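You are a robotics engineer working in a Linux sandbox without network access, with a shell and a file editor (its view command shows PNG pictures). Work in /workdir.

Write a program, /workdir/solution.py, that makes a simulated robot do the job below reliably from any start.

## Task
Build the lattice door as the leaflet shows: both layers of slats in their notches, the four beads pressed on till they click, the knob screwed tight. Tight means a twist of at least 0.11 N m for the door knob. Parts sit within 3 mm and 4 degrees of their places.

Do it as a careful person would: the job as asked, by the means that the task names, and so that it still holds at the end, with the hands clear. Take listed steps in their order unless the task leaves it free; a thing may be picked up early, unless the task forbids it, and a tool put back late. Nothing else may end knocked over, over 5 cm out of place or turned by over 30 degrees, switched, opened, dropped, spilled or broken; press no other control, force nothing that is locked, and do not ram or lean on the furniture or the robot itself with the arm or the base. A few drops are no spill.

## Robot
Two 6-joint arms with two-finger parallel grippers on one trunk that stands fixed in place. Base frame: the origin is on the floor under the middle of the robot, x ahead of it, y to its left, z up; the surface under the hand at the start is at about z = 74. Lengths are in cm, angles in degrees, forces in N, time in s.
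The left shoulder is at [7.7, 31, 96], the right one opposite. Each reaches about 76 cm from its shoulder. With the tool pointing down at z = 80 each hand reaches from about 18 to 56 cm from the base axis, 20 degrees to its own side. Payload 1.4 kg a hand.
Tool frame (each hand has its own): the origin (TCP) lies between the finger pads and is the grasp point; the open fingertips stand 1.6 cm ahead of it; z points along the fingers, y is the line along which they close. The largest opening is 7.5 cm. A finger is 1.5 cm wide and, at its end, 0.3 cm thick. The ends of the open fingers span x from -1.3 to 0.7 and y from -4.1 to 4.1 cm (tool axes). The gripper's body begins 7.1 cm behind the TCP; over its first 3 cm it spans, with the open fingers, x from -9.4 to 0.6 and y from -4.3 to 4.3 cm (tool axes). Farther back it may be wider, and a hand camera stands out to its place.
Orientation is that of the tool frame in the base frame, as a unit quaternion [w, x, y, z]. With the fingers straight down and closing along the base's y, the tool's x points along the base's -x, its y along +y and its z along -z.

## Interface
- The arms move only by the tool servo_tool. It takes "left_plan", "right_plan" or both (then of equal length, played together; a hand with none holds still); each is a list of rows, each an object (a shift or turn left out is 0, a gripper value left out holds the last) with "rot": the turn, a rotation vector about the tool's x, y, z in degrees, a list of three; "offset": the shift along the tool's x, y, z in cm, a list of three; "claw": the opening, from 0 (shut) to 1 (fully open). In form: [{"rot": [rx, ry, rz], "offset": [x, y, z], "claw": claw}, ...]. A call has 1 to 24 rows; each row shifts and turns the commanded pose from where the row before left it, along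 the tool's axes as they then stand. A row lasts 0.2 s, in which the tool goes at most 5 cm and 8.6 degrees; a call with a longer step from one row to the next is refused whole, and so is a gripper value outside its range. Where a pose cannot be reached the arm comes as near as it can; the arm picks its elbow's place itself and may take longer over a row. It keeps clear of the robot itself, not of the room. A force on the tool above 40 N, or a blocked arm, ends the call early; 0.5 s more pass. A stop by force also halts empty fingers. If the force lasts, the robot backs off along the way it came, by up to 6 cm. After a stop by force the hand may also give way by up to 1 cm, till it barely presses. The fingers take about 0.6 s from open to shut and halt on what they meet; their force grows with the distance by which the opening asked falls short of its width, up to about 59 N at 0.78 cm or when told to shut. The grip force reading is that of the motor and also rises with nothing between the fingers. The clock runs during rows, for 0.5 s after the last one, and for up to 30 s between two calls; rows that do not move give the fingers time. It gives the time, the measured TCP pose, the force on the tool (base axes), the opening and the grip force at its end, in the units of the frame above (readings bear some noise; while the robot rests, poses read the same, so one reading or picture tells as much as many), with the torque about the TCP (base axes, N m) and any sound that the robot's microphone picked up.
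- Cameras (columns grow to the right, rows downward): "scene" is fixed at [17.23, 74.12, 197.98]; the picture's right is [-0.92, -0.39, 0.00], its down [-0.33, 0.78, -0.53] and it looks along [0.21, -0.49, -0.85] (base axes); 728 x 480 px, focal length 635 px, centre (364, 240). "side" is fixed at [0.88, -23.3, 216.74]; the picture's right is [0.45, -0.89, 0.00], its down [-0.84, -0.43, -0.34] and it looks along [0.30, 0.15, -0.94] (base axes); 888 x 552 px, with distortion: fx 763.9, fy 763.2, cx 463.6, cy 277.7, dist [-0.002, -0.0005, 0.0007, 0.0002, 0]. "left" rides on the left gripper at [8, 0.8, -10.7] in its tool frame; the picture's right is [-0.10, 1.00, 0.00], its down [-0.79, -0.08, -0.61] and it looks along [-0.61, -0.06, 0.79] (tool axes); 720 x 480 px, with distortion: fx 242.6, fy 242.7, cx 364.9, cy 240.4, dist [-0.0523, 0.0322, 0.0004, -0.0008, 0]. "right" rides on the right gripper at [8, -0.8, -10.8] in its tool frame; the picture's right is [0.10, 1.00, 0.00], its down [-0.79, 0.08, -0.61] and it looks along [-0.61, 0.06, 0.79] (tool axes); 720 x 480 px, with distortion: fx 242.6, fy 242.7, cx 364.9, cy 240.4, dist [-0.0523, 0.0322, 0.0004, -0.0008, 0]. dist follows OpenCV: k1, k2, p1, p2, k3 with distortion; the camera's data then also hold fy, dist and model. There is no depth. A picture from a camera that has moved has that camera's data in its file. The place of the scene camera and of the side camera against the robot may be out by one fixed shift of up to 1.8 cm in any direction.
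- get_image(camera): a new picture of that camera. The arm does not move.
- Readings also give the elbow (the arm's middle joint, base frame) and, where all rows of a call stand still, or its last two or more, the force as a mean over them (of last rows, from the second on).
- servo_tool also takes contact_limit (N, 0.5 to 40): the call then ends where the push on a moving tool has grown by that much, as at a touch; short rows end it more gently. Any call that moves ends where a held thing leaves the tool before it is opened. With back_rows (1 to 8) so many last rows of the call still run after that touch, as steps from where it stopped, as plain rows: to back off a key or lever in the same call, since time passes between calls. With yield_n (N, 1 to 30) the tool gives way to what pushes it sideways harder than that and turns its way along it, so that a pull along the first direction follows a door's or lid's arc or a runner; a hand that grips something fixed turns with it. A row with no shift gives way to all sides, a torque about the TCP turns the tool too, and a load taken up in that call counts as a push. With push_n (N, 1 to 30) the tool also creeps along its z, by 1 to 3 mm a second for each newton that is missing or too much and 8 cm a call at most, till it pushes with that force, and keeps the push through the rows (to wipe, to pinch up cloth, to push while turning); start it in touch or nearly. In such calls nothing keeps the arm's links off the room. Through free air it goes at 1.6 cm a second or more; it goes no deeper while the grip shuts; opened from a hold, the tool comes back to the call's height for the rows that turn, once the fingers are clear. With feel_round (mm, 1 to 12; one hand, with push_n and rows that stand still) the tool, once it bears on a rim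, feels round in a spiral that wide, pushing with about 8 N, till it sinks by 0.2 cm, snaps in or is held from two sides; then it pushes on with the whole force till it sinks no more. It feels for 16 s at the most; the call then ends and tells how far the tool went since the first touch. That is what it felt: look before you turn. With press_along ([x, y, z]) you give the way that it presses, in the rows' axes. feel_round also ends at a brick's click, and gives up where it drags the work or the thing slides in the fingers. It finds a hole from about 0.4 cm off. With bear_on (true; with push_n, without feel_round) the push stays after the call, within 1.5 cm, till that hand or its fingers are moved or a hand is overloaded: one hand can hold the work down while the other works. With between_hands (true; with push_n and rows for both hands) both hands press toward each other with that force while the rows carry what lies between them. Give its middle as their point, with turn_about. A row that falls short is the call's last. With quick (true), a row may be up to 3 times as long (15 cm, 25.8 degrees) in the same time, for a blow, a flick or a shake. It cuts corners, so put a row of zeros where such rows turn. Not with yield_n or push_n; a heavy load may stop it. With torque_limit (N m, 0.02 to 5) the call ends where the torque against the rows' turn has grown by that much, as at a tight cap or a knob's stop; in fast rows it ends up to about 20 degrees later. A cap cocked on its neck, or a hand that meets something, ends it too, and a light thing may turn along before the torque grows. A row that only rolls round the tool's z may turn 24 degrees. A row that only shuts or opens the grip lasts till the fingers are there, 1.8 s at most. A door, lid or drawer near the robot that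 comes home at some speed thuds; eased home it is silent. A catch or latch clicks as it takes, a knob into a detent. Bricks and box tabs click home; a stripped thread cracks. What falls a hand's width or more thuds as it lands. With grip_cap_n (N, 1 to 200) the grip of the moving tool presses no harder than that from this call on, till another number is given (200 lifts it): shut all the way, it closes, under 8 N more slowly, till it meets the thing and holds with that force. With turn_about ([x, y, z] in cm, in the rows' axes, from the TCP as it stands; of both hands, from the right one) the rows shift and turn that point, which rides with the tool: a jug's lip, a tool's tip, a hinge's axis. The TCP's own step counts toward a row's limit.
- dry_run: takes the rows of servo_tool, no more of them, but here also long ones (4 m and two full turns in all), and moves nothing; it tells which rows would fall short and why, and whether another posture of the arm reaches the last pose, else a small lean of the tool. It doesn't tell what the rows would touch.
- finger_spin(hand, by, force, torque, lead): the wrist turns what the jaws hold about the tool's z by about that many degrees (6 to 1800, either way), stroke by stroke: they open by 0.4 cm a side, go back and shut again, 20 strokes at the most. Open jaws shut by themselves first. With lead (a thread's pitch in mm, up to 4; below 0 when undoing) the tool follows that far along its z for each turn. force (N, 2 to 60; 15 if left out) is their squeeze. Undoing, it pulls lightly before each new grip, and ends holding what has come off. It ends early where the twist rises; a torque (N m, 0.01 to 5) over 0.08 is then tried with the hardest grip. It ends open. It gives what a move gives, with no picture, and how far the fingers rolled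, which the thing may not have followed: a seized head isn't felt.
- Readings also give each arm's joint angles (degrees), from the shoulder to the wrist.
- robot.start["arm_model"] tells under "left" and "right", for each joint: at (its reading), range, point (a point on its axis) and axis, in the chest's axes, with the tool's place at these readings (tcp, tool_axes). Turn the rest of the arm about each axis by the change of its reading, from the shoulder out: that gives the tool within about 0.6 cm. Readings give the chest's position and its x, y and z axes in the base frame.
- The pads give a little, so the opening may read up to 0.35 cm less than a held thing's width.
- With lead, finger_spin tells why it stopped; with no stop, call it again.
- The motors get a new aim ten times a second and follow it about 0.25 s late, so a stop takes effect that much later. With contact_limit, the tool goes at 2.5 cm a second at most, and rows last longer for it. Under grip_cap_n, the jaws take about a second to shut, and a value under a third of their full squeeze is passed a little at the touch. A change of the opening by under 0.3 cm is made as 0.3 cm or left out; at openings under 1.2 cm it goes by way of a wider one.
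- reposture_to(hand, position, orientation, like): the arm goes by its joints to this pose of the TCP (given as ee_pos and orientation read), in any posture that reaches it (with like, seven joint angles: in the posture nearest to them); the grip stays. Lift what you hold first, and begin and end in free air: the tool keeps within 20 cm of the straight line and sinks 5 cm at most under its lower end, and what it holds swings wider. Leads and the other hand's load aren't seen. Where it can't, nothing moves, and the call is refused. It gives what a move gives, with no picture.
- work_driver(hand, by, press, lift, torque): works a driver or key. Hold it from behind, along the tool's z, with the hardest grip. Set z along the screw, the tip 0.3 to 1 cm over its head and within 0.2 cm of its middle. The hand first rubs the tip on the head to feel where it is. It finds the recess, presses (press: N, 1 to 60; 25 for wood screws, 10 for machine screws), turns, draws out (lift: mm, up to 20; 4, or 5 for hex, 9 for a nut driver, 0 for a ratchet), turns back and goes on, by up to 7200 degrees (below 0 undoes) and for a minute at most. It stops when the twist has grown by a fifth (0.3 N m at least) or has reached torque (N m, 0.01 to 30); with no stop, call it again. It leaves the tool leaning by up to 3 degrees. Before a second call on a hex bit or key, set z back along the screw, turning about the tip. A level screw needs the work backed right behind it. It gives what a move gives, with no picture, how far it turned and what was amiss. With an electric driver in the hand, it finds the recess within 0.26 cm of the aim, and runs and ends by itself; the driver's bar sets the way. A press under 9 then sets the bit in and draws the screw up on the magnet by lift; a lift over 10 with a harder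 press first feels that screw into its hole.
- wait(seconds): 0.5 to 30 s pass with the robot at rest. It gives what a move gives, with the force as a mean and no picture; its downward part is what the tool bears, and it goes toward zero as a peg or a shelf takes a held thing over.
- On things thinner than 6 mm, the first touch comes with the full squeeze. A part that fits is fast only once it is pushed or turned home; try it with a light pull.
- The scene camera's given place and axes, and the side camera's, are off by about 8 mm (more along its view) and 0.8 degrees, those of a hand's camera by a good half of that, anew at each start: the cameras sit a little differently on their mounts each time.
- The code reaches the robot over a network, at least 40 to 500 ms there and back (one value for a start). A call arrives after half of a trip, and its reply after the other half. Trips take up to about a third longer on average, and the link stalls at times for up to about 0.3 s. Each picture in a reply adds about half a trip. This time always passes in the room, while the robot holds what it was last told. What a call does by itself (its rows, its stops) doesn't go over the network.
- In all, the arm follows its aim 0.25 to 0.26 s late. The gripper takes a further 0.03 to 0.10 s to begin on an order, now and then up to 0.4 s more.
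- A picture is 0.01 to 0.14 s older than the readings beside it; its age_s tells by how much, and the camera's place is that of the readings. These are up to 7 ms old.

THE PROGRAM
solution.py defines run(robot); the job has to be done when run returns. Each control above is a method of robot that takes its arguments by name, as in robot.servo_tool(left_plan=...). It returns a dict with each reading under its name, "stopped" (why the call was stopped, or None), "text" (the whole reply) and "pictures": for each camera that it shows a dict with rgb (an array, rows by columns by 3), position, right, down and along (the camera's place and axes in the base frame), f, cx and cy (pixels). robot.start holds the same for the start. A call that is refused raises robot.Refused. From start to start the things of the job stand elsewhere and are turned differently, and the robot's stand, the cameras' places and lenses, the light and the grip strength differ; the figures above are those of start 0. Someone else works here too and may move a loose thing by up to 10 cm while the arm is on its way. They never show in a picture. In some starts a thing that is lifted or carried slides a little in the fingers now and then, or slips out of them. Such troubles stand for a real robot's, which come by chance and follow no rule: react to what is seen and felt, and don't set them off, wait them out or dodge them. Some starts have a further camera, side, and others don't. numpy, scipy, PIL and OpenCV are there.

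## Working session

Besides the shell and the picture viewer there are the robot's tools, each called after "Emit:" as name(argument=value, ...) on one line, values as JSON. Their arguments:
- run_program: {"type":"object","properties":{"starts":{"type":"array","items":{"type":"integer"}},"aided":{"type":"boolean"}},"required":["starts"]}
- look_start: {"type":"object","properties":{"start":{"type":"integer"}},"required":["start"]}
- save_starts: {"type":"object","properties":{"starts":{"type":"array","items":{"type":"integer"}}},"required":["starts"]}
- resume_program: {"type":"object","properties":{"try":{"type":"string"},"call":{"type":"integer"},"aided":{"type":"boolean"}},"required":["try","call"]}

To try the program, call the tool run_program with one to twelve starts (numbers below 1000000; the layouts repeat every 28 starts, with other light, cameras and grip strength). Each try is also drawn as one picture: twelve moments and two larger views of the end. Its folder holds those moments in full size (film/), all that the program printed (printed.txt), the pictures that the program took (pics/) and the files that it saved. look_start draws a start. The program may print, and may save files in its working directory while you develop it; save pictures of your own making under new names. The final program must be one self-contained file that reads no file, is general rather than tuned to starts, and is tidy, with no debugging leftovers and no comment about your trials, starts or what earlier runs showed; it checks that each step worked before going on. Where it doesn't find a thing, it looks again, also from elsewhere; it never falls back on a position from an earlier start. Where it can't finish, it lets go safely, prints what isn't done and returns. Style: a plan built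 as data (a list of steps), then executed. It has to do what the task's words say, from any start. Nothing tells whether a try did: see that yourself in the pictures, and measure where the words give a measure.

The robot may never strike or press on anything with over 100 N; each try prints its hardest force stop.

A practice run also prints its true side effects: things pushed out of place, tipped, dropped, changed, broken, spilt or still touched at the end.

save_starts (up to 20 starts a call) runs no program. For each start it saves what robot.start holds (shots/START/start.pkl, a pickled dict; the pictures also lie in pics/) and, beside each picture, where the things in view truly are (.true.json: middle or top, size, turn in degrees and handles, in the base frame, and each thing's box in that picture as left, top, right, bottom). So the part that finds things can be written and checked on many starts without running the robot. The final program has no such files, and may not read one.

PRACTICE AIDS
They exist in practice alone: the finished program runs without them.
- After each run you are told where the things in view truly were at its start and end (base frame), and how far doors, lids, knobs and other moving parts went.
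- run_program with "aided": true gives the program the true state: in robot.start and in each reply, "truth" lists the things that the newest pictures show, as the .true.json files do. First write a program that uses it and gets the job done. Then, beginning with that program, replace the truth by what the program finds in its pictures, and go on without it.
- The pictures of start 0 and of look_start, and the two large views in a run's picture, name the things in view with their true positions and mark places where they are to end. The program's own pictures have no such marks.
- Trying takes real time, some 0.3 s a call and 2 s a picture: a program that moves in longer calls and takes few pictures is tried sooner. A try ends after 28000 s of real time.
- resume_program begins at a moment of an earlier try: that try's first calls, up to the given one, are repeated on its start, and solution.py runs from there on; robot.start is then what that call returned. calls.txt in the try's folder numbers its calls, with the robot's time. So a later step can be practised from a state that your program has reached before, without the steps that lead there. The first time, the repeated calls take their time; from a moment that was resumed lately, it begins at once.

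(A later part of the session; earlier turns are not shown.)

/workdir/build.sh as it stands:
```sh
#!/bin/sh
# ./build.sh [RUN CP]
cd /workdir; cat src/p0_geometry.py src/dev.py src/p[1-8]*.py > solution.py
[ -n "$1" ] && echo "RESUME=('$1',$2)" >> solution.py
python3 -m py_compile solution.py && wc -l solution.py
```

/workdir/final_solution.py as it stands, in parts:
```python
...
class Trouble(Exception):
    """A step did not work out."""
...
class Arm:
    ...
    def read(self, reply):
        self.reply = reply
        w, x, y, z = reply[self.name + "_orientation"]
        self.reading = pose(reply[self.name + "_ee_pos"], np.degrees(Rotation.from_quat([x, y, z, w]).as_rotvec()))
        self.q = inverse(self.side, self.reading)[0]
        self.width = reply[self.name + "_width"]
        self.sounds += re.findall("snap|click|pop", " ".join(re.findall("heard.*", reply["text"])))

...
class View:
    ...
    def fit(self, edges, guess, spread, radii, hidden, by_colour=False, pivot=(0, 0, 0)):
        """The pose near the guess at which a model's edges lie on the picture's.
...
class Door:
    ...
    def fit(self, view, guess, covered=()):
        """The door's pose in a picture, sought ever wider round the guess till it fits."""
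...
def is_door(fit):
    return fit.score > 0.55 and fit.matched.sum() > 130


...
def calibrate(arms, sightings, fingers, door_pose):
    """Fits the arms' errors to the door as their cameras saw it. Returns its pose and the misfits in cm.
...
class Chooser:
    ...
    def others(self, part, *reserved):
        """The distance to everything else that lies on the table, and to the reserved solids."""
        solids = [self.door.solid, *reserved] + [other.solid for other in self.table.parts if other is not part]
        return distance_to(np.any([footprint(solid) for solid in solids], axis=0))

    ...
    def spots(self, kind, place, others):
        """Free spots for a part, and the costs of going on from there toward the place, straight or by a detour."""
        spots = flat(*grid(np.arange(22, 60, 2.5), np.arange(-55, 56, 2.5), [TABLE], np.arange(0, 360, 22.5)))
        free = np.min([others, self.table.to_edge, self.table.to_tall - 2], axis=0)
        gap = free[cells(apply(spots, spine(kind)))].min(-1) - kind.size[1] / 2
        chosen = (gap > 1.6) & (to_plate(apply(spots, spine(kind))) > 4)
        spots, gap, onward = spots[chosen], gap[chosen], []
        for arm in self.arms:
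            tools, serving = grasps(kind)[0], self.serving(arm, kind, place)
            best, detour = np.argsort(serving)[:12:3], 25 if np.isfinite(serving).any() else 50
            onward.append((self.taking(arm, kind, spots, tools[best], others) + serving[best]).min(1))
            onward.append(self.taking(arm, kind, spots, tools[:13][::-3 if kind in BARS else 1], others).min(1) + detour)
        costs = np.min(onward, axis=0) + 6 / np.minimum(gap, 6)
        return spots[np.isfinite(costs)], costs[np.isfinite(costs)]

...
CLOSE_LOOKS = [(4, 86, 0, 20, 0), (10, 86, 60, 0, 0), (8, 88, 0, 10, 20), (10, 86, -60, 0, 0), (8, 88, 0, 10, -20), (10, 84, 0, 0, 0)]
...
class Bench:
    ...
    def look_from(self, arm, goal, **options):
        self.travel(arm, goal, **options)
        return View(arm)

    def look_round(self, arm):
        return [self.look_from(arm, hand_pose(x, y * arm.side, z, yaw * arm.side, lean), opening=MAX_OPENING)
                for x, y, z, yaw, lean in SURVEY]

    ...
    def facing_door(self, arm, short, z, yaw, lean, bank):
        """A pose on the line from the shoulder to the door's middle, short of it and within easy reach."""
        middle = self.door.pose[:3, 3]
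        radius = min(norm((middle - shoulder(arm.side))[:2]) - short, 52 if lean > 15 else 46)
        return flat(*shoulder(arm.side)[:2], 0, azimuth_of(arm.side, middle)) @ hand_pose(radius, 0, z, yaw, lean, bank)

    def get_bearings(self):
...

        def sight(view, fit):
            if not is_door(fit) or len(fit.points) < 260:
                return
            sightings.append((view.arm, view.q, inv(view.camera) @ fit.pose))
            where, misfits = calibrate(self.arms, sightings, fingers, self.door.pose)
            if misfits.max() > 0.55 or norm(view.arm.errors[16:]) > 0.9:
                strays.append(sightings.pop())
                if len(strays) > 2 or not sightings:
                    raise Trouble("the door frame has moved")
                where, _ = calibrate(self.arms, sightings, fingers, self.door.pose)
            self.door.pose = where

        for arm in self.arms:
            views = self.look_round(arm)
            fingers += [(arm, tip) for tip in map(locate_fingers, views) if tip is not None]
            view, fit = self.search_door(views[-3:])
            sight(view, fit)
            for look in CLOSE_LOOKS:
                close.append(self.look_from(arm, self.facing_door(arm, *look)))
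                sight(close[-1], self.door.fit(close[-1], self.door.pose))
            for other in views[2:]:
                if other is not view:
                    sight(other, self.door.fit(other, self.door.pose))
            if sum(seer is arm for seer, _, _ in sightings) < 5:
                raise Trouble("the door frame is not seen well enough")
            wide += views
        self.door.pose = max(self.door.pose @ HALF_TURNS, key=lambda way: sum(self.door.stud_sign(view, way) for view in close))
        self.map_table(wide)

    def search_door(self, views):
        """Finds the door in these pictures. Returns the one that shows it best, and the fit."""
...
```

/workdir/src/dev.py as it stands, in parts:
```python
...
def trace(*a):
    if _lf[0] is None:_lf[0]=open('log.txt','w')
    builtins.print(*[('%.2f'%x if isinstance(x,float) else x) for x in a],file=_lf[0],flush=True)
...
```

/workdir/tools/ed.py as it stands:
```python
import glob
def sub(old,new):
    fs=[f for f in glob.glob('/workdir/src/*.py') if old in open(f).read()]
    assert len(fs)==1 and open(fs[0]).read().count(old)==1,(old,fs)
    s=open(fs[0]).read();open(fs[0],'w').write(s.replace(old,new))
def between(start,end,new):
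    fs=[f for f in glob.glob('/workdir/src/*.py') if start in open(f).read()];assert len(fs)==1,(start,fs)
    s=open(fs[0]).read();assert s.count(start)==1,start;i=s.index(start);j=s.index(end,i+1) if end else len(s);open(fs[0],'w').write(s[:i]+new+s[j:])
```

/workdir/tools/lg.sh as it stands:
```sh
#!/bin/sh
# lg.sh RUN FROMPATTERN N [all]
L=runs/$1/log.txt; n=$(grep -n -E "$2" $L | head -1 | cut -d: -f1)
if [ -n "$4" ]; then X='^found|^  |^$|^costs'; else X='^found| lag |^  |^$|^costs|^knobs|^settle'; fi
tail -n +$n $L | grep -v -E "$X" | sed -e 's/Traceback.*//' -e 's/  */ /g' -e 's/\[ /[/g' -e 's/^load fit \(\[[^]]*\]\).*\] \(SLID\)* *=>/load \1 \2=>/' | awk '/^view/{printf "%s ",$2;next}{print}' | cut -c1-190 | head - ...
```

```bash
cd /workdir; python3 - <<'E'
exec(open('tools/ed.py').read())
between('''        def sight(view, fit):
''','''        for arm in self.arms:
            views = self.look_round(arm)''','''        def sight(view, fit):
            """Adds a picture to the calibration. Returns whether it agrees with the others."""
            if not is_door(fit) or len(fit.points) < 260:
                return False
            sightings.append((view.arm, view.q, inv(view.camera) @ fit.pose))
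            where, misfits = calibrate(self.arms, sightings, fingers, self.door.pose)
            trace("sight", fit.score, len(fit.points), "misfit", misfits.mean(), misfits.max())
            agrees = misfits.max() < 0.55 and norm(view.arm.errors[16:]) < 0.9
            if not agrees:
                strays.append(sightings.pop())
                if len(strays) > 2 or not sightings:
                    raise Trouble("the door frame has moved")
                where, _ = calibrate(self.arms, sightings, fingers, self.door.pose)
            self.door.pose = where
            return agrees

        def look_closely(arm, look):
            close.append(self.look_from(arm, self.facing_door(arm, *look)))
            return sight(close[-1], self.door.fit(close[-1], self.door.pose))

''')
sub('''                close.append(self.look_from(arm, self.facing_door(arm, *look)))
                sight(close[-1], self.door.fit(close[-1], self.door.pose))
            for other''','''                look_closely(arm, look)
            for other''')
sub('''            wide += views
        self.door.pose = max''','''            wide += views
        # Both arms have met the door in one place only if the first still finds it there.
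        if not any(look_closely(self.arms[0], look) for look in CLOSE_LOOKS[:2]):
            raise Trouble("the door frame has moved")
        self.door.pose = max''')
E
./build.sh; tools/lg.sh 039_start204 'CHECKPOINT 1 ' 50 | cut -c1-200
```

```text
1982 solution.py
CHECKPOINT 1 call 83 t 150.90
===== lower long slat [0. 0.] long slat [55.89 15.16] 0.96 left [7.41 0. 1.72 -0. 10. -0. ]
38 bar fit [0.98, 0.43] [-0.14 -0.09 0. 0. 0. -0.68]
39 load fit 0.82 [0.07 -0.01 0.04] gain 0.00
40 load fit 0.78 [-0.02 0.01 0.4 ] gain 0.31
TROUBLE lay one lower long slat :
<run_path>.Trouble: the long slat has slid in the fingers
41 42 43 44 45 46 47 48 49 50 51 52 door search 0.89 761 [44.82 -3.88 74.01] -89.47
knob fit lying knob [-0.43 -0.04 117.9 ] contrast 1.62 [955, 1508, 1628, 1630, 1508, 1508, 1509]
===== lower long slat [0. 0.] long slat [52.31 55.14] 1.01 left [7.41 0. 1.72 -0. 10. -0. ]
53 bar fit [0.92, 0.45] [0.1 0.13 0. 0. 0. 1.16]
TROUBLE lay one lower long slat ~~~^^^^^^^
<run_path>.Trouble: the fingers do not come down beside the long slat
54 55 56 57 58 59 60 61 62 63 64 65 door search 0.89 764 [44.88 -3.93 74.01] -89.52
knob fit lying knob [-0.41 -0.04 119.19] contrast 1.62 [967, 1498, 1623, 1623, 1499, 1504, 1497]
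===== lower long slat [0. 0.] long slat [59.82 54.02] 1.76 left [7.61 0. 1.72 -0. 20. -0. ]
66 bar fit [0.88, 0.38] [0.06 0.19 0. 0. 0. 0.94]
67 load fit 0.89 [0.01 0.04 -0.1 ] gain 0.07
68 load fit 0.87 [0.01 0.07 0.33] gain 0.13
door fit 0.80 562 [-0.03 -0.31 0.08 -0.17 -0.05 0.08]
near end [0.01 -0.06 0.72 0.05 -0.09 2.22]
far on rim [0.65 0.1 -0.46 0.66 0.09 0.43]
far swayed 2 [0.56 0.09 -0.34 0.57 0.14 -0.8 ]
outlook 8.61 1.00 0.59 92.42
69 door fit 0.74 582 [-0.53 -0.37 0.05 -0.13 -0.16 0.37]
outlook 9.87 1.00 0.60 179.83
70 door fit 0.81 559 [0.02 0. 0.06 0.09 -0.11 0.02]
CHECK [(86, 0.98), (86, 0.98)] [0.06 0.02 0.07 0.01]
CHECKPOINT 2 call 191 t 353.50
===== lower medium slat [-2.83 2.83] medium slat [54.04 23.46] 1.32 left [3.51 0. 1.72 -0. 15. -0. ]
71 bar fit [0.99, 0.37] [-0.16 -0.32 0. 0. 0. 0.22]
72 load fit 0.88 [0.01 -0.02 -0.08] gain 0.21
TROUBLE lay one lower medium slat h, place))
<run_path>.Trouble: the medium slat has slid in the fingers
73 74 75 76 77 78 79 80 81 82 83 84 door search 0.88 704 [44.39 -3.46 73.99] -89.18
knob fit lying knob [-0.35 -0.08 118.24] contrast 1.61 [956, 1477, 1598, 1598, 1477, 1481, 1476]
===== lower medium slat [-2.83 2.83] medium slat [47.15 55.14] 1.35 left [3.51 0. 1.72 -0. 15. -0. ]
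85 bar fit [0.81, 0.09] [0.18 -0.03 0. 0. 0. 1.56]
86 load fit 0.91 [0.1 0.04 -0.26] gain 0.07
87 load fit 0.87 [0.02 0.06 0.03] gain 0.09
door fit 0.78 539 [-0.03 -0.2 0.06 -0.12 0.1 -0.01]
near end [-0. -0.16 0.86 0.06 -0.07 2.43]
far on rim [0.11 -0.11 -0.36 0.17 -0.02 1.32]
far swayed 2 [0.08 0.05 -0.35 0.08 0.18 -0.34]
outlook 7.89 1.00 0.59 96.70
88 door fit 0.70 442 [-0.11 -0.04 0.03 0.09 -0.13 0.15]
outlook 9.24 1.00 0.53 179.92
89 door fit 0.84 529 [-0.03 0.07 0.07 0.21 -0.08 0.17]
CHECK [(91, 0.92), (93, 0.91)] [0.02 0.12 0.05 0. ]
CHECKPOINT 3 call 261 t 484.20
```

Emit:
run_program(starts=[205,207,212,213,214,215,216,217,218,219,220,221])

```text
start 205: the program ran to its end; ended at 1591 s after 766 calls; force stops 0; side effects: none; picture: runs/040_start205/film.png
truly, at the start (base frame, cm): door frame middle [44.7, -4.6, 75.8], turned 88.0 degrees; long slat middle [47.3, 14.1, 74.4], turned 1.0 degrees; medium slat middle [39.3, 18.7, 74.4], turned 4.0 degrees; medium slat middle [44.6, 25.3, 74.4], turned -169.0 degrees; short slat middle [44.6, 50.3, 74.4], turned -46.0 degrees; short slat middle [46.4, 36.9, 74.4], turned -173.0 degrees; long slat middle [54.7, -24.4, 74.4], turned -2.0 degrees; medium slat middle [37.7, -31.4, 74.4], turned -178.0 degrees; medium slat middle [45.3, -41.9, 74.4], turned -173.0 degrees; short slat middle [27.5, -39.9, 74.4], turned 32.0 degrees; short slat middle [62.7, -34.8, 74.4], turned -156.0 degrees; long bead middle [43.4, 31.5, 74.5], turned 1.0 degrees; short bead middle [67.5, 31.6, 74.5], turned -105.0 degrees; long bead middle [60.7, -50.0, 74.5], turned 15.0 degrees; short bead middle [36.2, -52.3, 74.5], turned -71.0 degrees; door knob middle [28.1, 45.0, 75.2], turned 78.0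 degrees
truly, at the end (base frame, cm): door frame middle [41.5, -4.2, 75.8], turned 87.0 degrees; long slat middle [41.5, -4.6, 75.2], turned -48.0 degrees; medium slat middle [38.8, -1.6, 76.1], turned 42.0 degrees; medium slat middle [44.5, -1.8, 75.2], turned 132.0 degrees; short slat middle [36.1, 1.3, 76.1], turned 43.0 degrees; short slat middle [47.4, 0.9, 75.2], turned 132.0 degrees; long slat middle [41.5, -4.6, 76.1], turned 42.0 degrees; medium slat middle [38.6, -7.3, 75.2], turned 133.0 degrees; medium slat middle [44.2, -7.6, 76.1], turned -138.0 degrees; short slat middle [35.6, -9.9, 75.2], turned -47.0 degrees; short slat middle [46.9, -10.5, 76.1], turned -137.0 degrees; long bead middle [31.5, -4.1, 77.1], turned -92.0 degrees; short bead middle [42.0, 5.4, 77.1], turned -93.0 degrees; long bead middle [51.5, -5.0, 77.1], turned 87.0 degrees; short bead middle [41.0, -14.5, 77.1], turned -93.0 degrees; door knob middle [40.9, -17.3, 78.3], turned -167.0 degrees
lay one lower medium slat: the fingers missed the medium slat
press on one long bead: the long bead has slid in the fingers
The lattice door is built.

start 207: the program ran to its end; ended at 1141 s after 657 calls; force stops 0; side effects: none; picture: runs/040_start207/film.png
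truly, at the start (base frame, cm): door frame middle [39.3, -6.1, 75.8], turned -90.0 degrees; long slat middle [44.7, 14.5, 74.4], turned -3.0 degrees; medium slat middle [41.0, 19.0, 74.4], turned 0.0 degrees; medium slat middle [46.1, 23.4, 74.4], turned -6.0 degrees; short slat middle [41.2, 28.6, 74.4], turned 7.0 degrees; short slat middle [47.2, 47.7, 74.4], turned 138.0 degrees; long slat middle [43.8, -24.4, 74.4], turned 0.0 degrees; medium slat middle [38.3, -28.9, 74.4], turned -5.0 degrees; medium slat middle [34.4, -35.7, 74.4], turned -3.0 degrees; short slat middle [56.9, -37.2, 74.4], turned -69.0 degrees; short slat middle [44.5, -59.5, 74.4], turned 177.0 degrees; long bead middle [43.0, 33.0, 74.5], turned 0.0 degrees; short bead middle [50.4, 38.3, 74.5], turned -94.0 degrees; long bead middle [40.6, -42.3, 74.5], turned -4.0 degrees; short bead middle [45.9, -47.8, 74.5], turned -90.0 degrees; door knob middle [34.1, 46.0, 75.2], turned -40.0 degrees
truly, at the end (base frame, cm): door frame middle [39.0, -6.1, 75.8], turned -90.0 degrees; long slat middle [39.0, -5.8, 75.2], turned -45.0 degrees; medium slat middle [36.2, -3.0, 76.1], turned -134.0 degrees; medium slat middle [41.9, -3.0, 75.2], turned -45.0 degrees; short slat middle [33.3, -0.2, 76.1], turned 45.0 degrees; short slat middle [44.6, -0.1, 75.2], turned 135.0 degrees; long slat middle [39.0, -5.8, 76.1], turned 46.0 degrees; medium slat middle [41.9, -8.6, 76.1], turned 45.0 degrees; medium slat middle [36.3, -8.7, 75.2], turned -45.0 degrees; short slat middle [33.4, -11.5, 75.2], turned 136.0 degrees; short slat middle [44.7, -11.4, 76.1], turned -134.0 degrees; long bead middle [29.0, -5.9, 77.1], turned -90.0 degrees; short bead middle [38.9, 4.2, 77.1], turned -90.0 degrees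; long bead middle [49.0, -5.7, 77.1], turned 90.0 degrees; short bead middle [39.1, -15.8, 77.1], turned -89.0 degrees; door knob middle [38.9, 7.0, 78.3], turned -77.0 degrees
The lattice door is built.

start 212: the program ran to its end; ended at 1487 s after 746 calls; force stops 0; side effects: none; picture: runs/040_start212/film.png
truly, at the start (base frame, cm): door frame middle [44.4, 4.4, 75.8], turned 95.0 degrees; long slat middle [52.3, 23.8, 74.4], turned 4.0 degrees; medium slat middle [59.2, 56.2, 74.4], turned -34.0 degrees; medium slat middle [57.9, 32.8, 74.4], turned 8.0 degrees; short slat middle [38.9, 36.7, 74.4], turned 4.0 degrees; short slat middle [27.6, 44.2, 74.4], turned 98.0 degrees; long slat middle [46.8, -14.0, 74.4], turned 2.0 degrees; medium slat middle [48.2, -18.0, 74.4], turned 0.0 degrees; medium slat middle [63.6, -24.3, 74.4], turned -164.0 degrees; short slat middle [43.2, -23.7, 74.4], turned 12.0 degrees; short slat middle [34.2, -33.2, 74.4], turned -41.0 degrees; long bead middle [49.3, 42.8, 74.5], turned -2.0 degrees; short bead middle [71.9, 41.1, 74.5], turned 78.0 degrees; long bead middle [46.7, -47.4, 74.5], turned -25.0 degrees; short bead middle [63.0, -32.7, 74.5], turned -98.0 degrees; door knob middle [37.1, 30.8, 75.2], turned 99.0 degrees
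truly, at the end (base frame, cm): door frame middle [41.8, 4.0, 75.8], turned 95.0 degrees; long slat middle [41.8, 3.6, 76.1], turned 50.0 degrees; medium slat middle [38.7, 6.2, 76.1], turned 50.0 degrees; medium slat middle [44.4, 6.7, 75.2], turned -40.0 degrees; short slat middle [47.0, 9.8, 75.2], turned -40.0 degrees; short slat middle [35.6, 8.8, 76.1], turned 50.0 degrees; long slat middle [41.9, 3.6, 75.2], turned -40.0 degrees; medium slat middle [39.2, 0.6, 75.2], turned -40.0 degrees; medium slat middle [44.9, 1.1, 76.1], turned -130.0 degrees; short slat middle [48.0, -1.5, 76.1], turned 50.0 degrees; short slat middle [36.7, -2.5, 75.2], turned -40.0 degrees; long bead middle [51.8, 4.5, 77.1], turned -85.0 degrees; short bead middle [41.0, 13.6, 77.1], turned 95.0 degrees; long bead middle [31.8, 2.8, 77.1], turned 95.0 degrees; short bead middle [42.7, -6.3, 77.1], turned -85.0 degrees; door knob middle [42.9, -9.1, 78.3], turned 88.0 degrees
lay one lower long slat: the fingers missed the long slat
The lattice door is built.

start 213: the program ran to its end; ended at 1601 s after 882 calls; force stops 0; side effects: none; picture: runs/040_start213/film.png
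truly, at the start (base frame, cm): door frame middle [45.4, 0.7, 75.8], turned -92.0 degrees; long slat middle [42.6, 18.7, 74.4], turned 2.0 degrees; medium slat middle [34.8, 22.7, 74.4], turned 0.0 degrees; medium slat middle [49.9, 27.9, 74.4], turned 3.0 degrees; short slat middle [30.0, 33.5, 74.4], turned -130.0 degrees; short slat middle [48.4, 32.1, 74.4], turned 2.0 degrees; long slat middle [40.8, -18.6, 74.4], turned -4.0 degrees; medium slat middle [55.1, -23.9, 74.4], turned -176.0 degrees; medium slat middle [43.1, -28.9, 74.4], turned -4.0 degrees; short slat middle [28.9, -33.8, 74.4], turned 179.0 degrees; short slat middle [52.9, -46.0, 74.4], turned -36.0 degrees; long bead middle [56.9, 38.0, 74.5], turned 6.0 degrees; short bead middle [42.1, 47.6, 74.5], turned 114.0 degrees; long bead middle [67.9, -35.3, 74.5], turned -1.0 degrees; short bead middle [36.7, -39.0, 74.5], turned -85.0 degrees; door knob middle [43.9, 56.7, 75.2], turned 169.0 degrees
truly, at the end (base frame, cm): door frame middle [41.7, 0.6, 75.8], turned -90.0 degrees; long slat middle [41.7, 0.9, 75.2], turned -45.0 degrees; medium slat middle [38.8, 3.7, 76.1], turned 45.0 degrees; medium slat middle [44.5, 3.8, 75.2], turned -45.0 degrees; short slat middle [36.0, 6.6, 76.1], turned -135.0 degrees; short slat middle [47.3, 6.6, 75.2], turned -45.0 degrees; long slat middle [41.6, 0.9, 76.1], turned 45.0 degrees; medium slat middle [44.5, -2.0, 76.1], turned -135.0 degrees; medium slat middle [38.9, -2.0, 75.2], turned -45.0 degrees; short slat middle [36.0, -4.7, 75.2], turned 135.0 degrees; short slat middle [47.3, -4.8, 76.1], turned 45.0 degrees; long bead middle [31.7, 0.9, 77.1], turned -91.0 degrees; short bead middle [41.7, 10.9, 77.1], turned 89.0 degrees; long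 bead middle [51.7, 0.9, 77.1], turned 90.0 degrees; short bead middle [41.6, -9.1, 77.1], turned -90.0 degrees; door knob middle [41.7, 13.7, 78.3], turned -36.0 degrees
lay one lower short slat: the short slat has slid in the fingers
lay one upper long slat: the upper long slat does not lie in its notches
lay one upper medium slat: the medium slat has slid in the fingers
screw the knob tight: stopped in row 7 (left hand): the held thing left the tool; the commanded pose is now the measured one
The lattice door is built.

start 214: the program ran to its end; ended at 1185 s after 681 calls; force stops 0; side effects: none; picture: runs/040_start214/film.png
truly, at the start (base frame, cm): door frame middle [50.1, -13.8, 75.8], turned -92.0 degrees; long slat middle [51.5, 41.3, 74.4], turned -173.0 degrees; medium slat middle [43.7, 7.6, 74.4], turned -14.0 degrees; medium slat middle [45.5, 14.0, 74.4], turned -3.0 degrees; short slat middle [36.1, 33.4, 74.4], turned -22.0 degrees; short slat middle [56.0, 18.0, 74.4], turned 0.0 degrees; long slat middle [49.6, -33.9, 74.4], turned 3.0 degrees; medium slat middle [46.0, -39.0, 74.4], turned 0.0 degrees; medium slat middle [54.1, -42.5, 74.4], turned -180.0 degrees; short slat middle [38.4, -48.6, 74.4], turned -21.0 degrees; short slat middle [62.9, -47.5, 74.4], turned 7.0 degrees; long bead middle [51.3, 22.5, 74.5], turned 1.0 degrees; short bead middle [55.9, 32.3, 74.5], turned 90.0 degrees; long bead middle [56.8, -62.1, 74.5], turned 5.0 degrees; short bead middle [42.1, -55.7, 74.5], turned 88.0 degrees; door knob middle [30.0, 24.9, 75.2], turned -166.0 degrees
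truly, at the end (base frame, cm): door frame middle [42.2, -11.9, 75.8], turned -93.0 degrees; long slat middle [42.2, -11.7, 75.2], turned 132.0 degrees; medium slat middle [44.9, -14.5, 76.1], turned 43.0 degrees; medium slat middle [45.2, -8.9, 75.2], turned -48.0 degrees; short slat middle [36.8, -5.7, 76.1], turned 43.0 degrees; short slat middle [48.1, -6.2, 75.2], turned -48.0 degrees; long slat middle [42.2, -11.6, 76.1], turned 42.0 degrees; medium slat middle [39.2, -14.2, 75.2], turned -48.0 degrees; medium slat middle [39.5, -8.7, 76.1], turned -138.0 degrees; short slat middle [36.3, -17.0, 75.2], turned -48.0 degrees; short slat middle [47.6, -17.5, 76.1], turned 43.0 degrees; long bead middle [32.2, -11.1, 77.1], turned -93.0 degrees; short bead middle [42.7, -1.6, 77.1], turned 87.0 degrees; long bead middle [52.2, -12.0, 77.1], turned 88.0 degrees; short bead middle [41.8, -21.6, 77.1], turned 88.0 degrees; door knob middle [42.8, 1.2, 78.3], turned -151.0 degrees
The lattice door is built.

start 215: the program ran to its end; ended at 1546 s after 879 calls; force stops 0; side effects: none; picture: runs/040_start215/film.png
truly, at the start (base frame, cm): door frame middle [46.3, -8.8, 75.8], turned -179.0 degrees; long slat middle [50.1, 12.5, 74.4], turned -5.0 degrees; medium slat middle [28.8, 3.7, 74.4], turned 90.0 degrees; medium slat middle [52.9, 18.4, 74.4], turned -3.0 degrees; short slat middle [30.7, 25.9, 74.4], turned 119.0 degrees; short slat middle [65.8, 23.7, 74.4], turned 0.0 degrees; long slat middle [45.9, -28.3, 74.4], turned 6.0 degrees; medium slat middle [48.7, -34.2, 74.4], turned 5.0 degrees; medium slat middle [66.7, -41.7, 74.4], turned 10.0 degrees; short slat middle [47.4, -40.9, 74.4], turned 0.0 degrees;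 short slat middle [65.8, -59.4, 74.4], turned 1.0 degrees; long bead middle [48.0, 28.0, 74.5], turned 0.0 degrees; short bead middle [61.4, 38.7, 74.5], turned 80.0 degrees; long bead middle [48.0, -48.0, 74.5], turned 0.0 degrees; short bead middle [50.3, -52.5, 74.5], turned -87.0 degrees; door knob middle [43.4, 23.7, 75.2], turned 173.0 degrees
truly, at the end (base frame, cm): door frame middle [36.7, -21.0, 75.8], turned -179.0 degrees; long slat middle [37.1, -20.9, 76.1], turned -44.0 degrees; medium slat middle [34.2, -18.2, 75.2], turned 46.0 degrees; medium slat middle [39.8, -18.0, 76.1], turned -44.0 degrees; short slat middle [31.3, -15.3, 75.2], turned 46.0 degrees; short slat middle [42.6, -15.2, 76.1], turned -44.0 degrees; long slat middle [37.1, -20.9, 75.2], turned 46.0 degrees; medium slat middle [39.9, -23.7, 75.2], turned 46.0 degrees; medium slat middle [34.3, -23.8, 76.1], turned -44.0 degrees; short slat middle [42.8, -26.5, 75.2], turned 46.0 degrees; short slat middle [31.5, -26.6, 76.1], turned -44.0 degrees; long bead middle [36.9, -10.9, 77.1], turned 1.0 degrees; short bead middle [27.1, -21.1, 77.1], turned 1.0 degrees; long bead middle [37.2, -30.9, 77.1], turned 1.0 degrees; short bead middle [47.1, -20.8, 77.1], turned 1.0 degrees; door knob middle [49.9, -20.7, 78.3], turned -53.0 degrees
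lay one upper medium slat: the medium slat has slid in the fingers
lay one upper short slat: the upper short slat does not lie in its notches
The lattice door is built.

start 216: the program ran to its end; ended at 1512 s after 791 calls; force stops 0; side effects: none; picture: runs/040_start216/film.png
truly, at the start (base frame, cm): door frame middle [48.0, -10.9, 75.8], turned -90.0 degrees; long slat middle [37.8, 9.9, 74.4], turned 178.0 degrees; medium slat middle [43.1, 14.3, 74.4], turned 1.0 degrees; medium slat middle [43.2, 19.1, 74.4], turned 2.0 degrees; short slat middle [29.1, 19.5, 74.4], turned -88.0 degrees; short slat middle [52.4, 23.9, 74.4], turned 2.0 degrees; long slat middle [53.7, -29.8, 74.4], turned -178.0 degrees; medium slat middle [43.4, -34.3, 74.4], turned -3.0 degrees; medium slat middle [44.6, -39.7, 74.4], turned -4.0 degrees; short slat middle [46.9, -57.2, 74.4], turned -85.0 degrees; short slat middle [51.5, -44.7, 74.4], turned 178.0 degrees; long bead middle [44.6, 28.7, 74.5], turned -1.0 degrees; short bead middle [46.6, 35.3, 74.5], turned -80.0 degrees; long bead middle [36.2, -54.6, 74.5], turned -97.0 degrees; short bead middle [26.4, -38.9, 74.5], turned 6.0 degrees; door knob middle [68.2, 23.0, 75.2], turned 173.0 degrees
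truly, at the end (base frame, cm): door frame middle [42.3, -10.3, 75.8], turned -90.0 degrees; long slat middle [42.2, -9.9, 76.1], turned -135.0 degrees; medium slat middle [39.4, -12.8, 75.2], turned -45.0 degrees; medium slat middle [45.1, -7.1, 75.2], turned -45.0 degrees; short slat middle [36.6, -4.3, 76.1], turned 45.0 degrees; short slat middle [48.0, -4.3, 75.2], turned -45.0 degrees; long slat middle [42.2, -9.9, 75.2], turned 135.0 degrees; medium slat middle [39.4, -7.1, 76.1], turned 45.0 degrees; medium slat middle [45.1, -12.8, 76.1], turned 45.0 degrees; short slat middle [47.9, -15.6, 76.1], turned 45.0 degrees; short slat middle [36.5, -15.6, 75.2], turned 135.0 degrees; long bead middle [32.3, -9.9, 77.1], turned -90.0 degrees; short bead middle [42.3, 0.1, 77.1], turned -90.0 degrees; long bead middle [52.3, -10.0, 77.1], turned 90.0 degrees; short bead middle [42.2, -19.9, 77.1], turned 90.0 degrees; door knob middle [42.3, 2.9, 78.3], turned 157.0 degrees
lay one lower long slat: the long slat has slid in the fingers
lay one upper medium slat: the fingers missed the medium slat
The lattice door is built.

start 217: the program ran to its end; ended at 1360 s after 777 calls; force stops 0; side effects: none; picture: runs/040_start217/film.png
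truly, at the start (base frame, cm): door frame middle [53.5, -8.0, 75.8], turned -91.0 degrees; long slat middle [49.3, 12.0, 74.4], turned -7.0 degrees; medium slat middle [42.1, 45.6, 74.4], turned -10.0 degrees; medium slat middle [56.8, 18.5, 74.4], turned 7.0 degrees; short slat middle [33.4, 29.0, 74.4], turned 95.0 degrees; short slat middle [61.0, 23.0, 74.4], turned 0.0 degrees; long slat middle [50.7, -29.1, 74.4], turned -3.0 degrees; medium slat middle [52.1, -34.3, 74.4], turned 2.0 degrees; medium slat middle [54.0, -38.5, 74.4], turned 0.0 degrees; short slat middle [47.4, -48.1, 74.4], turned 2.0 degrees; short slat middle [66.0, -43.4, 74.4], turned 13.0 degrees; long bead middle [53.5, 27.7, 74.5], turned 5.0 degrees; short bead middle [68.1, 43.0, 74.5], turned 69.0 degrees; long bead middle [45.6, -54.2, 74.5], turned -7.0 degrees; short bead middle [73.7, -54.3, 74.5], turned 53.0 degrees; door knob middle [40.1, 34.8, 75.2], turned -175.0 degrees
truly, at the end (base frame, cm): door frame middle [44.1, -7.2, 75.8], turned -91.0 degrees; long slat middle [44.1, -6.8, 75.2], turned -46.0 degrees; medium slat middle [47.0, -4.0, 75.2], turned -46.0 degrees; medium slat middle [41.2, -9.6, 75.2], turned -46.0 degrees; short slat middle [38.6, -1.1, 76.1], turned 44.0 degrees; short slat middle [50.0, -1.4, 75.2], turned -46.0 degrees; long slat middle [44.1, -6.8, 76.1], turned 44.0 degrees; medium slat middle [41.3, -4.0, 76.1], turned 44.0 degrees; medium slat middle [46.9, -9.8, 76.1], turned 44.0 degrees; short slat middle [38.3, -12.4, 75.2], turned -46.0 degrees; short slat middle [49.7, -12.6, 76.1], turned 44.0 degrees; long bead middle [34.1, -6.7, 77.1], turned -91.0 degrees; short bead middle [44.3, 3.1, 77.1], turned 89.0 degrees; long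 bead middle [54.1, -7.1, 77.1], turned 89.0 degrees; short bead middle [43.9, -16.9, 77.1], turned 89.0 degrees; door knob middle [44.4, 5.9, 78.3], turned -114.0 degrees
lay one lower medium slat: the medium slat has slid in the fingers
press on one short bead: the short bead has slid in the fingers
The lattice door is built.

start 218: the program ran to its end; ended at 1470 s after 876 calls; force stops 0; side effects: none; picture: runs/040_start218/film.png
truly, at the start (base frame, cm): door frame middle [41.9, 0.7, 75.8], turned -6.0 degrees; long slat middle [51.7, 24.2, 74.4], turned 1.0 degrees; medium slat middle [68.7, 32.3, 74.4], turned 178.0 degrees; medium slat middle [45.6, 28.7, 74.4], turned -1.0 degrees; short slat middle [41.2, 33.0, 74.4], turned -3.0 degrees; short slat middle [63.6, 8.3, 74.4], turned 70.0 degrees; long slat middle [43.6, -22.5, 74.4], turned -1.0 degrees; medium slat middle [30.3, -35.7, 74.4], turned -95.0 degrees; medium slat middle [44.7, -28.1, 74.4], turned 178.0 degrees; short slat middle [40.9, -37.5, 74.4], turned -17.0 degrees; short slat middle [64.5, -28.0, 74.4], turned 3.0 degrees; long bead middle [49.0, 37.7, 74.5], turned 3.0 degrees; short bead middle [68.5, 46.3, 74.5], turned -117.0 degrees; long bead middle [58.5, -52.3, 74.5], turned 25.0 degrees; short bead middle [61.5, -38.1, 74.5], turned -95.0 degrees; door knob middle [41.5, 53.9, 75.2], turned 113.0 degrees
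truly, at the end (base frame, cm): door frame middle [41.7, 0.8, 75.8], turned -6.0 degrees; long slat middle [41.3, 0.8, 76.1], turned -51.0 degrees; medium slat middle [44.4, 3.4, 76.1], turned 130.0 degrees; medium slat middle [38.8, 3.9, 75.2], turned 39.0 degrees; short slat middle [36.2, 7.0, 75.2], turned 39.0 degrees; short slat middle [47.5, 5.9, 76.1], turned -51.0 degrees; long slat middle [41.3, 0.8, 75.2], turned 39.0 degrees; medium slat middle [38.2, -1.8, 76.1], turned 129.0 degrees; medium slat middle [43.8, -2.3, 75.2], turned -141.0 degrees; short slat middle [46.4, -5.4, 75.2], turned 39.0 degrees; short slat middle [35.1, -4.3, 76.1], turned 129.0 degrees; long bead middle [42.3, 10.8, 77.1], turned -6.0 degrees; short bead middle [51.3, -0.2, 77.1], turned 175.0 degrees; long bead middle [40.4, -9.1, 77.1], turned -6.0 degrees; short bead middle [31.4, 1.8, 77.1], turned -6.0 degrees; door knob middle [28.6, 2.0, 78.3], turned -47.0 degrees
lay one lower medium slat: the fingers missed the medium slat
lay one upper medium slat: the upper medium slat does not lie in its notches
press on one short bead: the short bead has slid in the fingers
screw the knob tight: stopped in row 5 (left hand): the held thing left the tool; the commanded pose is now the measured one
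The lattice door is built.

start 219: the program ran to its end; ended at 1375 s after 792 calls; force stops 0; side effects: none; picture: runs/040_start219/film.png
truly, at the start (base frame, cm): door frame middle [46.4, -11.6, 75.8], turned -92.0 degrees; long slat middle [40.8, 9.8, 74.4], turned 1.0 degrees; medium slat middle [41.0, 14.0, 74.4], turned 0.0 degrees; medium slat middle [45.8, 6.3, 74.4], turned 179.0 degrees; short slat middle [30.2, 21.7, 74.4], turned 8.0 degrees; short slat middle [53.2, 20.5, 74.4], turned -20.0 degrees; long slat middle [41.6, -29.4, 74.4], turned -1.0 degrees; medium slat middle [41.0, -34.0, 74.4], turned 0.0 degrees; medium slat middle [45.9, -38.2, 74.4], turned -179.0 degrees; short slat middle [33.0, -44.8, 74.4], turned 1.0 degrees; short slat middle [49.8, -44.5, 74.4], turned 3.0 degrees; long bead middle [41.1, 28.6, 74.5], turned -6.0 degrees; short bead middle [44.6, 40.9, 74.5], turned -103.0 degrees; long bead middle [43.3, -49.2, 74.5], turned -4.0 degrees; short bead middle [54.0, -63.9, 74.5], turned 44.0 degrees; door knob middle [29.4, 35.8, 75.2], turned 138.0 degrees
truly, at the end (base frame, cm): door frame middle [41.9, -10.9, 75.8], turned -91.0 degrees; long slat middle [41.9, -10.6, 76.1], turned 44.0 degrees; medium slat middle [44.7, -7.8, 75.2], turned -47.0 degrees; medium slat middle [44.6, -13.5, 76.1], turned -136.0 degrees; short slat middle [36.3, -4.7, 76.1], turned 44.0 degrees; short slat middle [47.7, -5.0, 75.2], turned -46.0 degrees; long slat middle [41.9, -10.6, 75.2], turned -46.0 degrees; medium slat middle [39.1, -7.7, 76.1], turned 44.0 degrees; medium slat middle [39.0, -13.3, 75.2], turned 134.0 degrees; short slat middle [36.1, -16.1, 75.2], turned -46.0 degrees;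 short slat middle [47.4, -16.4, 76.1], turned 44.0 degrees; long bead middle [31.9, -10.4, 77.1], turned -92.0 degrees; short bead middle [42.1, -0.6, 77.1], turned -91.0 degrees; long bead middle [51.9, -10.8, 77.1], turned 89.0 degrees; short bead middle [41.6, -20.6, 77.1], turned 89.0 degrees; door knob middle [42.2, 2.2, 78.3], turned -84.0 degrees
lay one lower short slat: the short slat has slid in the fingers
lay one upper medium slat: the medium slat has slid in the fingers
The lattice door is built.

start 220: the program ran to its end; ended at 1870 s after 1003 calls; force stops 0; side effects: none; picture: runs/040_start220/film.png
truly, at the start (base frame, cm): door frame middle [51.7, 0.9, 75.8], turned -90.0 degrees; long slat middle [50.7, 19.4, 74.4], turned 4.0 degrees; medium slat middle [50.7, 24.4, 74.4], turned -1.0 degrees; medium slat middle [54.7, 29.7, 74.4], turned 1.0 degrees; short slat middle [45.5, 41.7, 74.4], turned 85.0 degrees; short slat middle [70.0, 37.6, 74.4], turned -152.0 degrees; long slat middle [52.9, -19.2, 74.4], turned 3.0 degrees; medium slat middle [49.4, -23.5, 74.4], turned 0.0 degrees; medium slat middle [47.1, -29.0, 74.4], turned -2.0 degrees; short slat middle [44.8, -36.1, 74.4], turned 161.0 degrees; short slat middle [66.5, -33.1, 74.4], turned 59.0 degrees; long bead middle [34.0, 37.9, 74.5], turned -82.0 degrees; short bead middle [60.2, 52.5, 74.5], turned -141.0 degrees; long bead middle [55.2, -42.8, 74.5], turned 5.0 degrees; short bead middle [59.5, -54.1, 74.5], turned -96.0 degrees; door knob middle [53.3, 33.9, 75.2], turned -172.0 degrees
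truly, at the end (base frame, cm): door frame middle [44.1, 0.5, 75.8], turned -90.0 degrees; long slat middle [44.0, 0.8, 75.2], turned -45.0 degrees; medium slat middle [46.9, 3.7, 75.2], turned -45.0 degrees; medium slat middle [41.1, 3.6, 76.1], turned 45.0 degrees; short slat middle [49.6, 6.5, 75.2], turned -45.0 degrees; short slat middle [38.3, 6.4, 76.1], turned -135.0 degrees; long slat middle [44.0, 0.8, 76.1], turned 45.0 degrees; medium slat middle [46.9, -2.1, 76.1], turned 45.0 degrees; medium slat middle [41.2, -2.1, 75.2], turned -45.0 degrees; short slat middle [38.4, -4.9, 75.2], turned 136.0 degrees; short slat middle [49.7, -4.9, 76.1], turned 46.0 degrees; long bead middle [34.1, 0.7, 77.1], turned 90.0 degrees; short bead middle [44.1, -9.2, 77.1], turned -89.0 degrees; long bead middle [54.1, 0.8, 77.1], turned 90.0 degrees; short bead middle [44.0, 10.8, 77.1], turned -90.0 degrees; door knob middle [44.0, 13.6, 78.3], turned 40.0 degrees
lay one lower medium slat: the medium slat has slid in the fingers
lay one lower short slat: the short slat has slid in the fingers
lay one upper short slat: the short slat has slid in the fingers
press on one short bead: the short bead has slid in the fingers
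The lattice door is built.

start 221: the program ran to its end; ended at 1452 s after 844 calls; force stops 0; side effects: none; picture: runs/040_start221/film.png
truly, at the start (base frame, cm): door frame middle [56.5, 6.1, 75.8], turned -94.0 degrees; long slat middle [55.4, 24.8, 74.4], turned -2.0 degrees; medium slat middle [52.1, 29.1, 74.4], turned -2.0 degrees; medium slat middle [52.3, 34.1, 74.4], turned -1.0 degrees; short slat middle [48.9, 39.7, 74.4], turned 5.0 degrees; short slat middle [67.6, 41.9, 74.4], turned -90.0 degrees; long slat middle [50.8, -13.5, 74.4], turned 5.0 degrees; medium slat middle [52.2, -18.6, 74.4], turned -1.0 degrees; medium slat middle [50.0, -23.1, 74.4], turned 2.0 degrees; short slat middle [37.3, 5.7, 74.4], turned -101.0 degrees; short slat middle [69.0, -17.4, 74.4], turned -84.0 degrees; long bead middle [49.8, 45.8, 74.5], turned -171.0 degrees; short bead middle [56.4, 61.3, 74.5], turned 75.0 degrees; long bead middle [46.6, -39.8, 74.5], turned 94.0 degrees; short bead middle [61.2, -39.6, 74.5], turned -134.0 degrees; door knob middle [34.1, 33.3, 75.2], turned 136.0 degrees
truly, at the end (base frame, cm): door frame middle [44.4, 6.4, 75.8], turned -94.0 degrees; long slat middle [44.5, 6.8, 75.2], turned -49.0 degrees; medium slat middle [47.4, 9.4, 75.2], turned -49.0 degrees; medium slat middle [41.3, 4.2, 75.2], turned -49.0 degrees; short slat middle [50.4, 12.0, 75.2], turned -49.0 degrees; short slat middle [39.2, 12.8, 76.1], turned 41.0 degrees; long slat middle [44.4, 6.7, 76.1], turned 41.0 degrees; medium slat middle [47.1, 3.7, 76.1], turned 41.0 degrees; medium slat middle [41.8, 9.8, 76.1], turned 41.0 degrees; short slat middle [38.4, 1.5, 75.2], turned -50.0 degrees; short slat middle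 [49.6, 0.7, 76.1], turned -139.0 degrees; long bead middle [54.4, 6.0, 77.1], turned 86.0 degrees; short bead middle [45.1, 16.7, 77.1], turned 86.0 degrees; long bead middle [34.4, 7.5, 77.1], turned -94.0 degrees; short bead middle [43.7, -3.2, 77.1], turned -94.0 degrees; door knob middle [45.3, 19.5, 78.3], turned -2.0 degrees
lay one lower short slat: the short slat has slid in the fingers
The lattice door is built.
```

```bash
cd /workdir; for r in 038_start106 039_start204 040_start213 040_start215 040_start218; do echo "=== $r"; n=$(grep -n "does not lie in its notches" runs/$r/log.txt | head -1 | cut -d: -f1); head -$n runs/$r/log.txt | grep -E '^=====|^near end|^far |^CHECK |^door fit|^load fit|^settled|^HEARD|^STOPPED' | tail -13 | sed -e 's/  */ /g' | cut -c1-170; done
```

```text
=== 038_start106
door fit 0.65 741 [-0.17 0.02 0.1 -0.06 -0. 0.64]
CHECK [(100, 0.87), (100, 0.99)] [0.03 0.03 0.02 0.05]
===== upper medium slat [2.83 2.83] medium slat [68.56 32.16] 3.46 left [ 4.6 0. 1.72 -0. 30. -0. ]
load fit 0.90 [-0.09 0. 0.22] gain 0.13
load fit 0.90 [0.03 0.02 0.02] gain 0.04
door fit 0.80 751 [ 0.02 -0.05 0.05 -0.1 0.11 -0.57]
settled [ 0.01 -0. -0.01 0.01 0.08 -0. ]
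near end [-0.16 -0.2 -0.12 -0.08 -0.08 1.69]
far on rim [-0. 0.02 -0.28 0.02 0.13 0.6 ]
far swayed 2 [-0.08 0.12 -0.06 -0.08 0.46 0.04]
door fit 0.66 520 [-0.05 0.11 0.04 -0.21 -0.08 0.16]
door fit 0.77 758 [-0.05 -0.07 0.03 -0.05 -0.01 0.23]
CHECK [(100, 0.64), (100, 0.45)] [0.05 0.04 0.01 0.09]
=== 039_start204
door fit 0.85 775 [ 0.08 0.07 -0.01 0.06 0.04 0.04]
CHECK [(79, 0.94), (89, 1.0)] [0.06 0.1 0.01 0.02]
===== upper long slat [0. 0.] long slat [ 53.98 -22.49] 0.73 right [ 7.41 0. 1.72 -0. 10. -0. ]
load fit 0.98 [ 0.07 -0.03 -0.05] gain 0.02
load fit 0.88 [-0.02 0.04 0.59] gain 0.09
door fit 0.82 654 [-0.21 -0.14 -0. -0.02 0.14 0.18]
settled [-0.14 0.02 -0.06 -0.13 -0.08 0.02]
near end [ 0.1 0.1 0.05 0.13 -0.04 1.5 ]
far on rim [ 0.22 -0.02 -0.06 0.24 -0.05 0.72]
far swayed 2 [ 0.03 -0.06 0.14 0.03 -0.16 0.15]
door fit 0.73 738 [-0.04 -0.12 -0.01 -0.11 0.2 0.12]
door fit 0.76 790 [ 0.28 0.28 0.02 0.15 -0.01 -0.33]
CHECK [(100, 0.37), (100, 0.37)] [0.02 0.06 0.02 0.1 ]
=== 040_start213
door fit 0.88 789 [-0.19 -0.14 0.01 0.18 -0.03 0.1 ]
CHECK [(89, 0.93), (78, 0.82)] [0. 0.09 0.03 0.01]
===== upper long slat [0. 0.] long slat [ 40.73 -18.6 ] 1.02 right [ 7.41 0. 1.72 -0. 10. -0. ]
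load fit 0.98 [ 0.02 -0.01 0.07] gain -0.25
load fit 0.87 [-0.01 0.03 0.43] gain 0.01
door fit 0.78 650 [ 0.03 0.01 -0.05 -0.04 0.04 0.18]
settled [ 0.13 0.03 -0.2 0.13 -0.08 -0.3 ]
near end [0.1 0.12 0.07 0.14 0.02 1.55]
far on rim [0.2 0.11 0.02 0.2 0.06 0.64]
far swayed 2 [ 0.03 -0. 0.18 0.03 -0.19 0.21]
door fit 0.72 643 [ 0.08 -0.05 0.02 0.18 -0.19 -0.21]
door fit 0.70 659 [0.15 0.23 0. 0.2 0.23 0.12]
CHECK [(100, 0.39), (100, 0.3)] [0.02 0.02 0.04 0.32]
=== 040_start215
door fit 0.79 850 [ 0.11 -0.16 0.02 -0.16 0.03 0.04]
CHECK [(100, 0.97), (100, 1.0)] [0.02 0.02 0.08 0.04]
===== upper short slat [-5.66 -5.66] short slat [65.65 23.56] 4.55 left [ 0.6 0. 1.72 -0. 30. -0. ]
load fit 0.89 [-0.11 -0.01 0.46] gain -0.02
load fit 0.75 [-0.05 0.03 0.44] gain 0.09
door fit 0.82 646 [ 0.05 0.11 0.07 -0.08 0.05 -0.31]
settled [ 0.03 -0.12 -0.02 0.03 -0.07 -0.02]
near end [-0.18 -0.11 -0.21 -0.08 -0.06 1.39]
far on rim [ 0.13 0.05 -0.19 0.16 0.05 0.68]
far swayed 2 [0.05 0.12 0.14 0.05 0.15 0.16]
door fit 0.79 841 [ 0.07 -0.1 0.08 -0.21 0. 0.73]
door fit 0.87 789 [-0.21 -0.09 0.03 -0.06 0.21 0.29]
CHECK [(100, 0.72), (100, 0.44)] [0.05 0.12 0.04 0.07]
=== 040_start218
door fit 0.69 777 [-0.22 0.05 0.07 0.05 -0.26 0.23]
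CHECK [(100, 0.88), (100, 0.99)] [0.05 0.05 0.04 0.02]
===== upper medium slat [2.83 2.83] medium slat [68.66 32.28] 3.53 left [ 4.6 0. 1.72 -0. 30. -0. ]
load fit 0.85 [-0.18 0.04 0.41] gain -0.01
load fit 0.66 [0.07 0.01 0.01] gain 0.17
door fit 0.75 740 [ 0.05 -0.1 0.04 0.02 0.12 -0.09]
settled [0.01 0. 0.08 0.01 0.05 0.07]
near end [-0.2 -0.14 -0.03 -0.13 -0.15 1.65]
far on rim [ 0.12 -0.04 -0.23 0.14 -0.08 0.64]
far swayed 2 [ 0.01 0.14 -0.09 0.01 0.31 0.08]
door fit 0.58 508 [-0.08 0.24 0.06 -0.29 -0.15 0.36]
door fit 0.79 768 [-0.08 -0.12 0.06 0.2 -0.25 0.04]
CHECK [(100, 0.67), (100, 0.23)] [0.05 0.15 0. 0.05]
```

```bash
cd /workdir; cat runs/039_*/log.txt runs/040_*/log.txt | grep -E '^HEARD' | cut -d' ' -f3- | sed -e 's/[0-9.]\+/N/g' | sort | uniq -c | sort -rn; cat runs/039_*/log.txt runs/040_*/log.txt | grep -E '^STOPPED' | cut -d' ' -f3- | sed -e 's/[0-9.]\+/N/g' | sort | uniq -c | sort -rn; grep -h '^tight' runs/039_*/log.txt runs/040_*/log.txt | sed -e 's/  */ /g'
```

```text
     88 heard: snap
      4 stopped in row N (left hand): the held thing left the tool; the commanded pose is now the measured one
      3 stopped in row N (right hand): the held thing left the tool; the commanded pose is now the measured one
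tight [0.22 0.21 0.35 0.38] [-0.34 -0.09 0.18 0.25 -1.18 12.41]
tight [-0.01 0.18 0.36 0.28] [ -0.18 0.08 0.11 -0.13 -0.05 -17.38]
tight [0.36 0.24 0.34 0.34] [-0.21 -0.24 0.1 0.46 -1.51 42.89]
tight [0.02 0.21 0.32 0.37] [ -0.31 0.05 0.17 -0.2 0.35 -17.84]
tight [0.04 0.15 0.4 0.51] [ -0.37 -0.02 0.15 0.12 -1.36 -18.73]
tight [0.03 0.17 0.34 0.33] [ -0.23 0.02 0.16 0.44 -0.42 -17.76]
tight [0.03 0.2 0.38 0.3 ] [ -0.25 0.13 0.12 -0.63 0.15 -17.58]
tight [0.02 0.03 0.25 0.3 ] [ 0.22 0.14 0.2 -0.17 -0.21 42.69]
tight [0.36 0.23 0.37 0.34] [-0.19 -0.27 0.13 0.32 -1.15 42.96]
tight [0.02 0.17 0.36 0.3 ] [ -0.32 -0.02 0.07 0.36 -0.94 -17.07]
tight [0.02 0.15 0.4 0.4 ] [ -0.32 0.07 0.08 -0.09 0.03 -17.84]
tight [0.04 0.2 0.31 0.39] [ -0.29 0.02 0.07 0.33 -0.93 -18.08]
tight [ 0.09 -0.01 0.16 0.42] [-0.06 0.11 0.09 0.02 0.59 41.9 ]
tight [0.07 0.14 0.38 0.29] [ -0.18 0.06 -0. -0.03 0.1 -17.28]
tight [0.09 0.19 0.25 0.38] [ -0.2 0.03 0.13 -0.56 -0.13 -17.51]
tight [0.08 0.04 0.3 0.36] [-0.22 -0.23 0.14 -0.21 -1.06 42.71]
tight [-0.01 0.16 0.4 0.55] [ -0.32 -0.02 0.23 0.15 -1.45 -18.68]
tight [0.04 0.17 0.35 0.44] [ -0.33 -0.07 0.02 0.04 -1.24 -17.99]
tight [0.05 0.22 0.32 0.28] [ -0.21 0.12 0.16 0.16 -0.1 -17.38]
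tight [0.02 0.05 0.26 0.44] [ 0.12 0.01 0.29 -0.09 -0.53 42.45]
tight [0.04 0.2 0.4 0.44] [ -0.19 0.14 0.12 -0.51 0.11 -17.3 ]
tight [0.07 0.06 0.27 0.39] [ 0.07 0.03 0.12 0.08 0.68 42.28]
```

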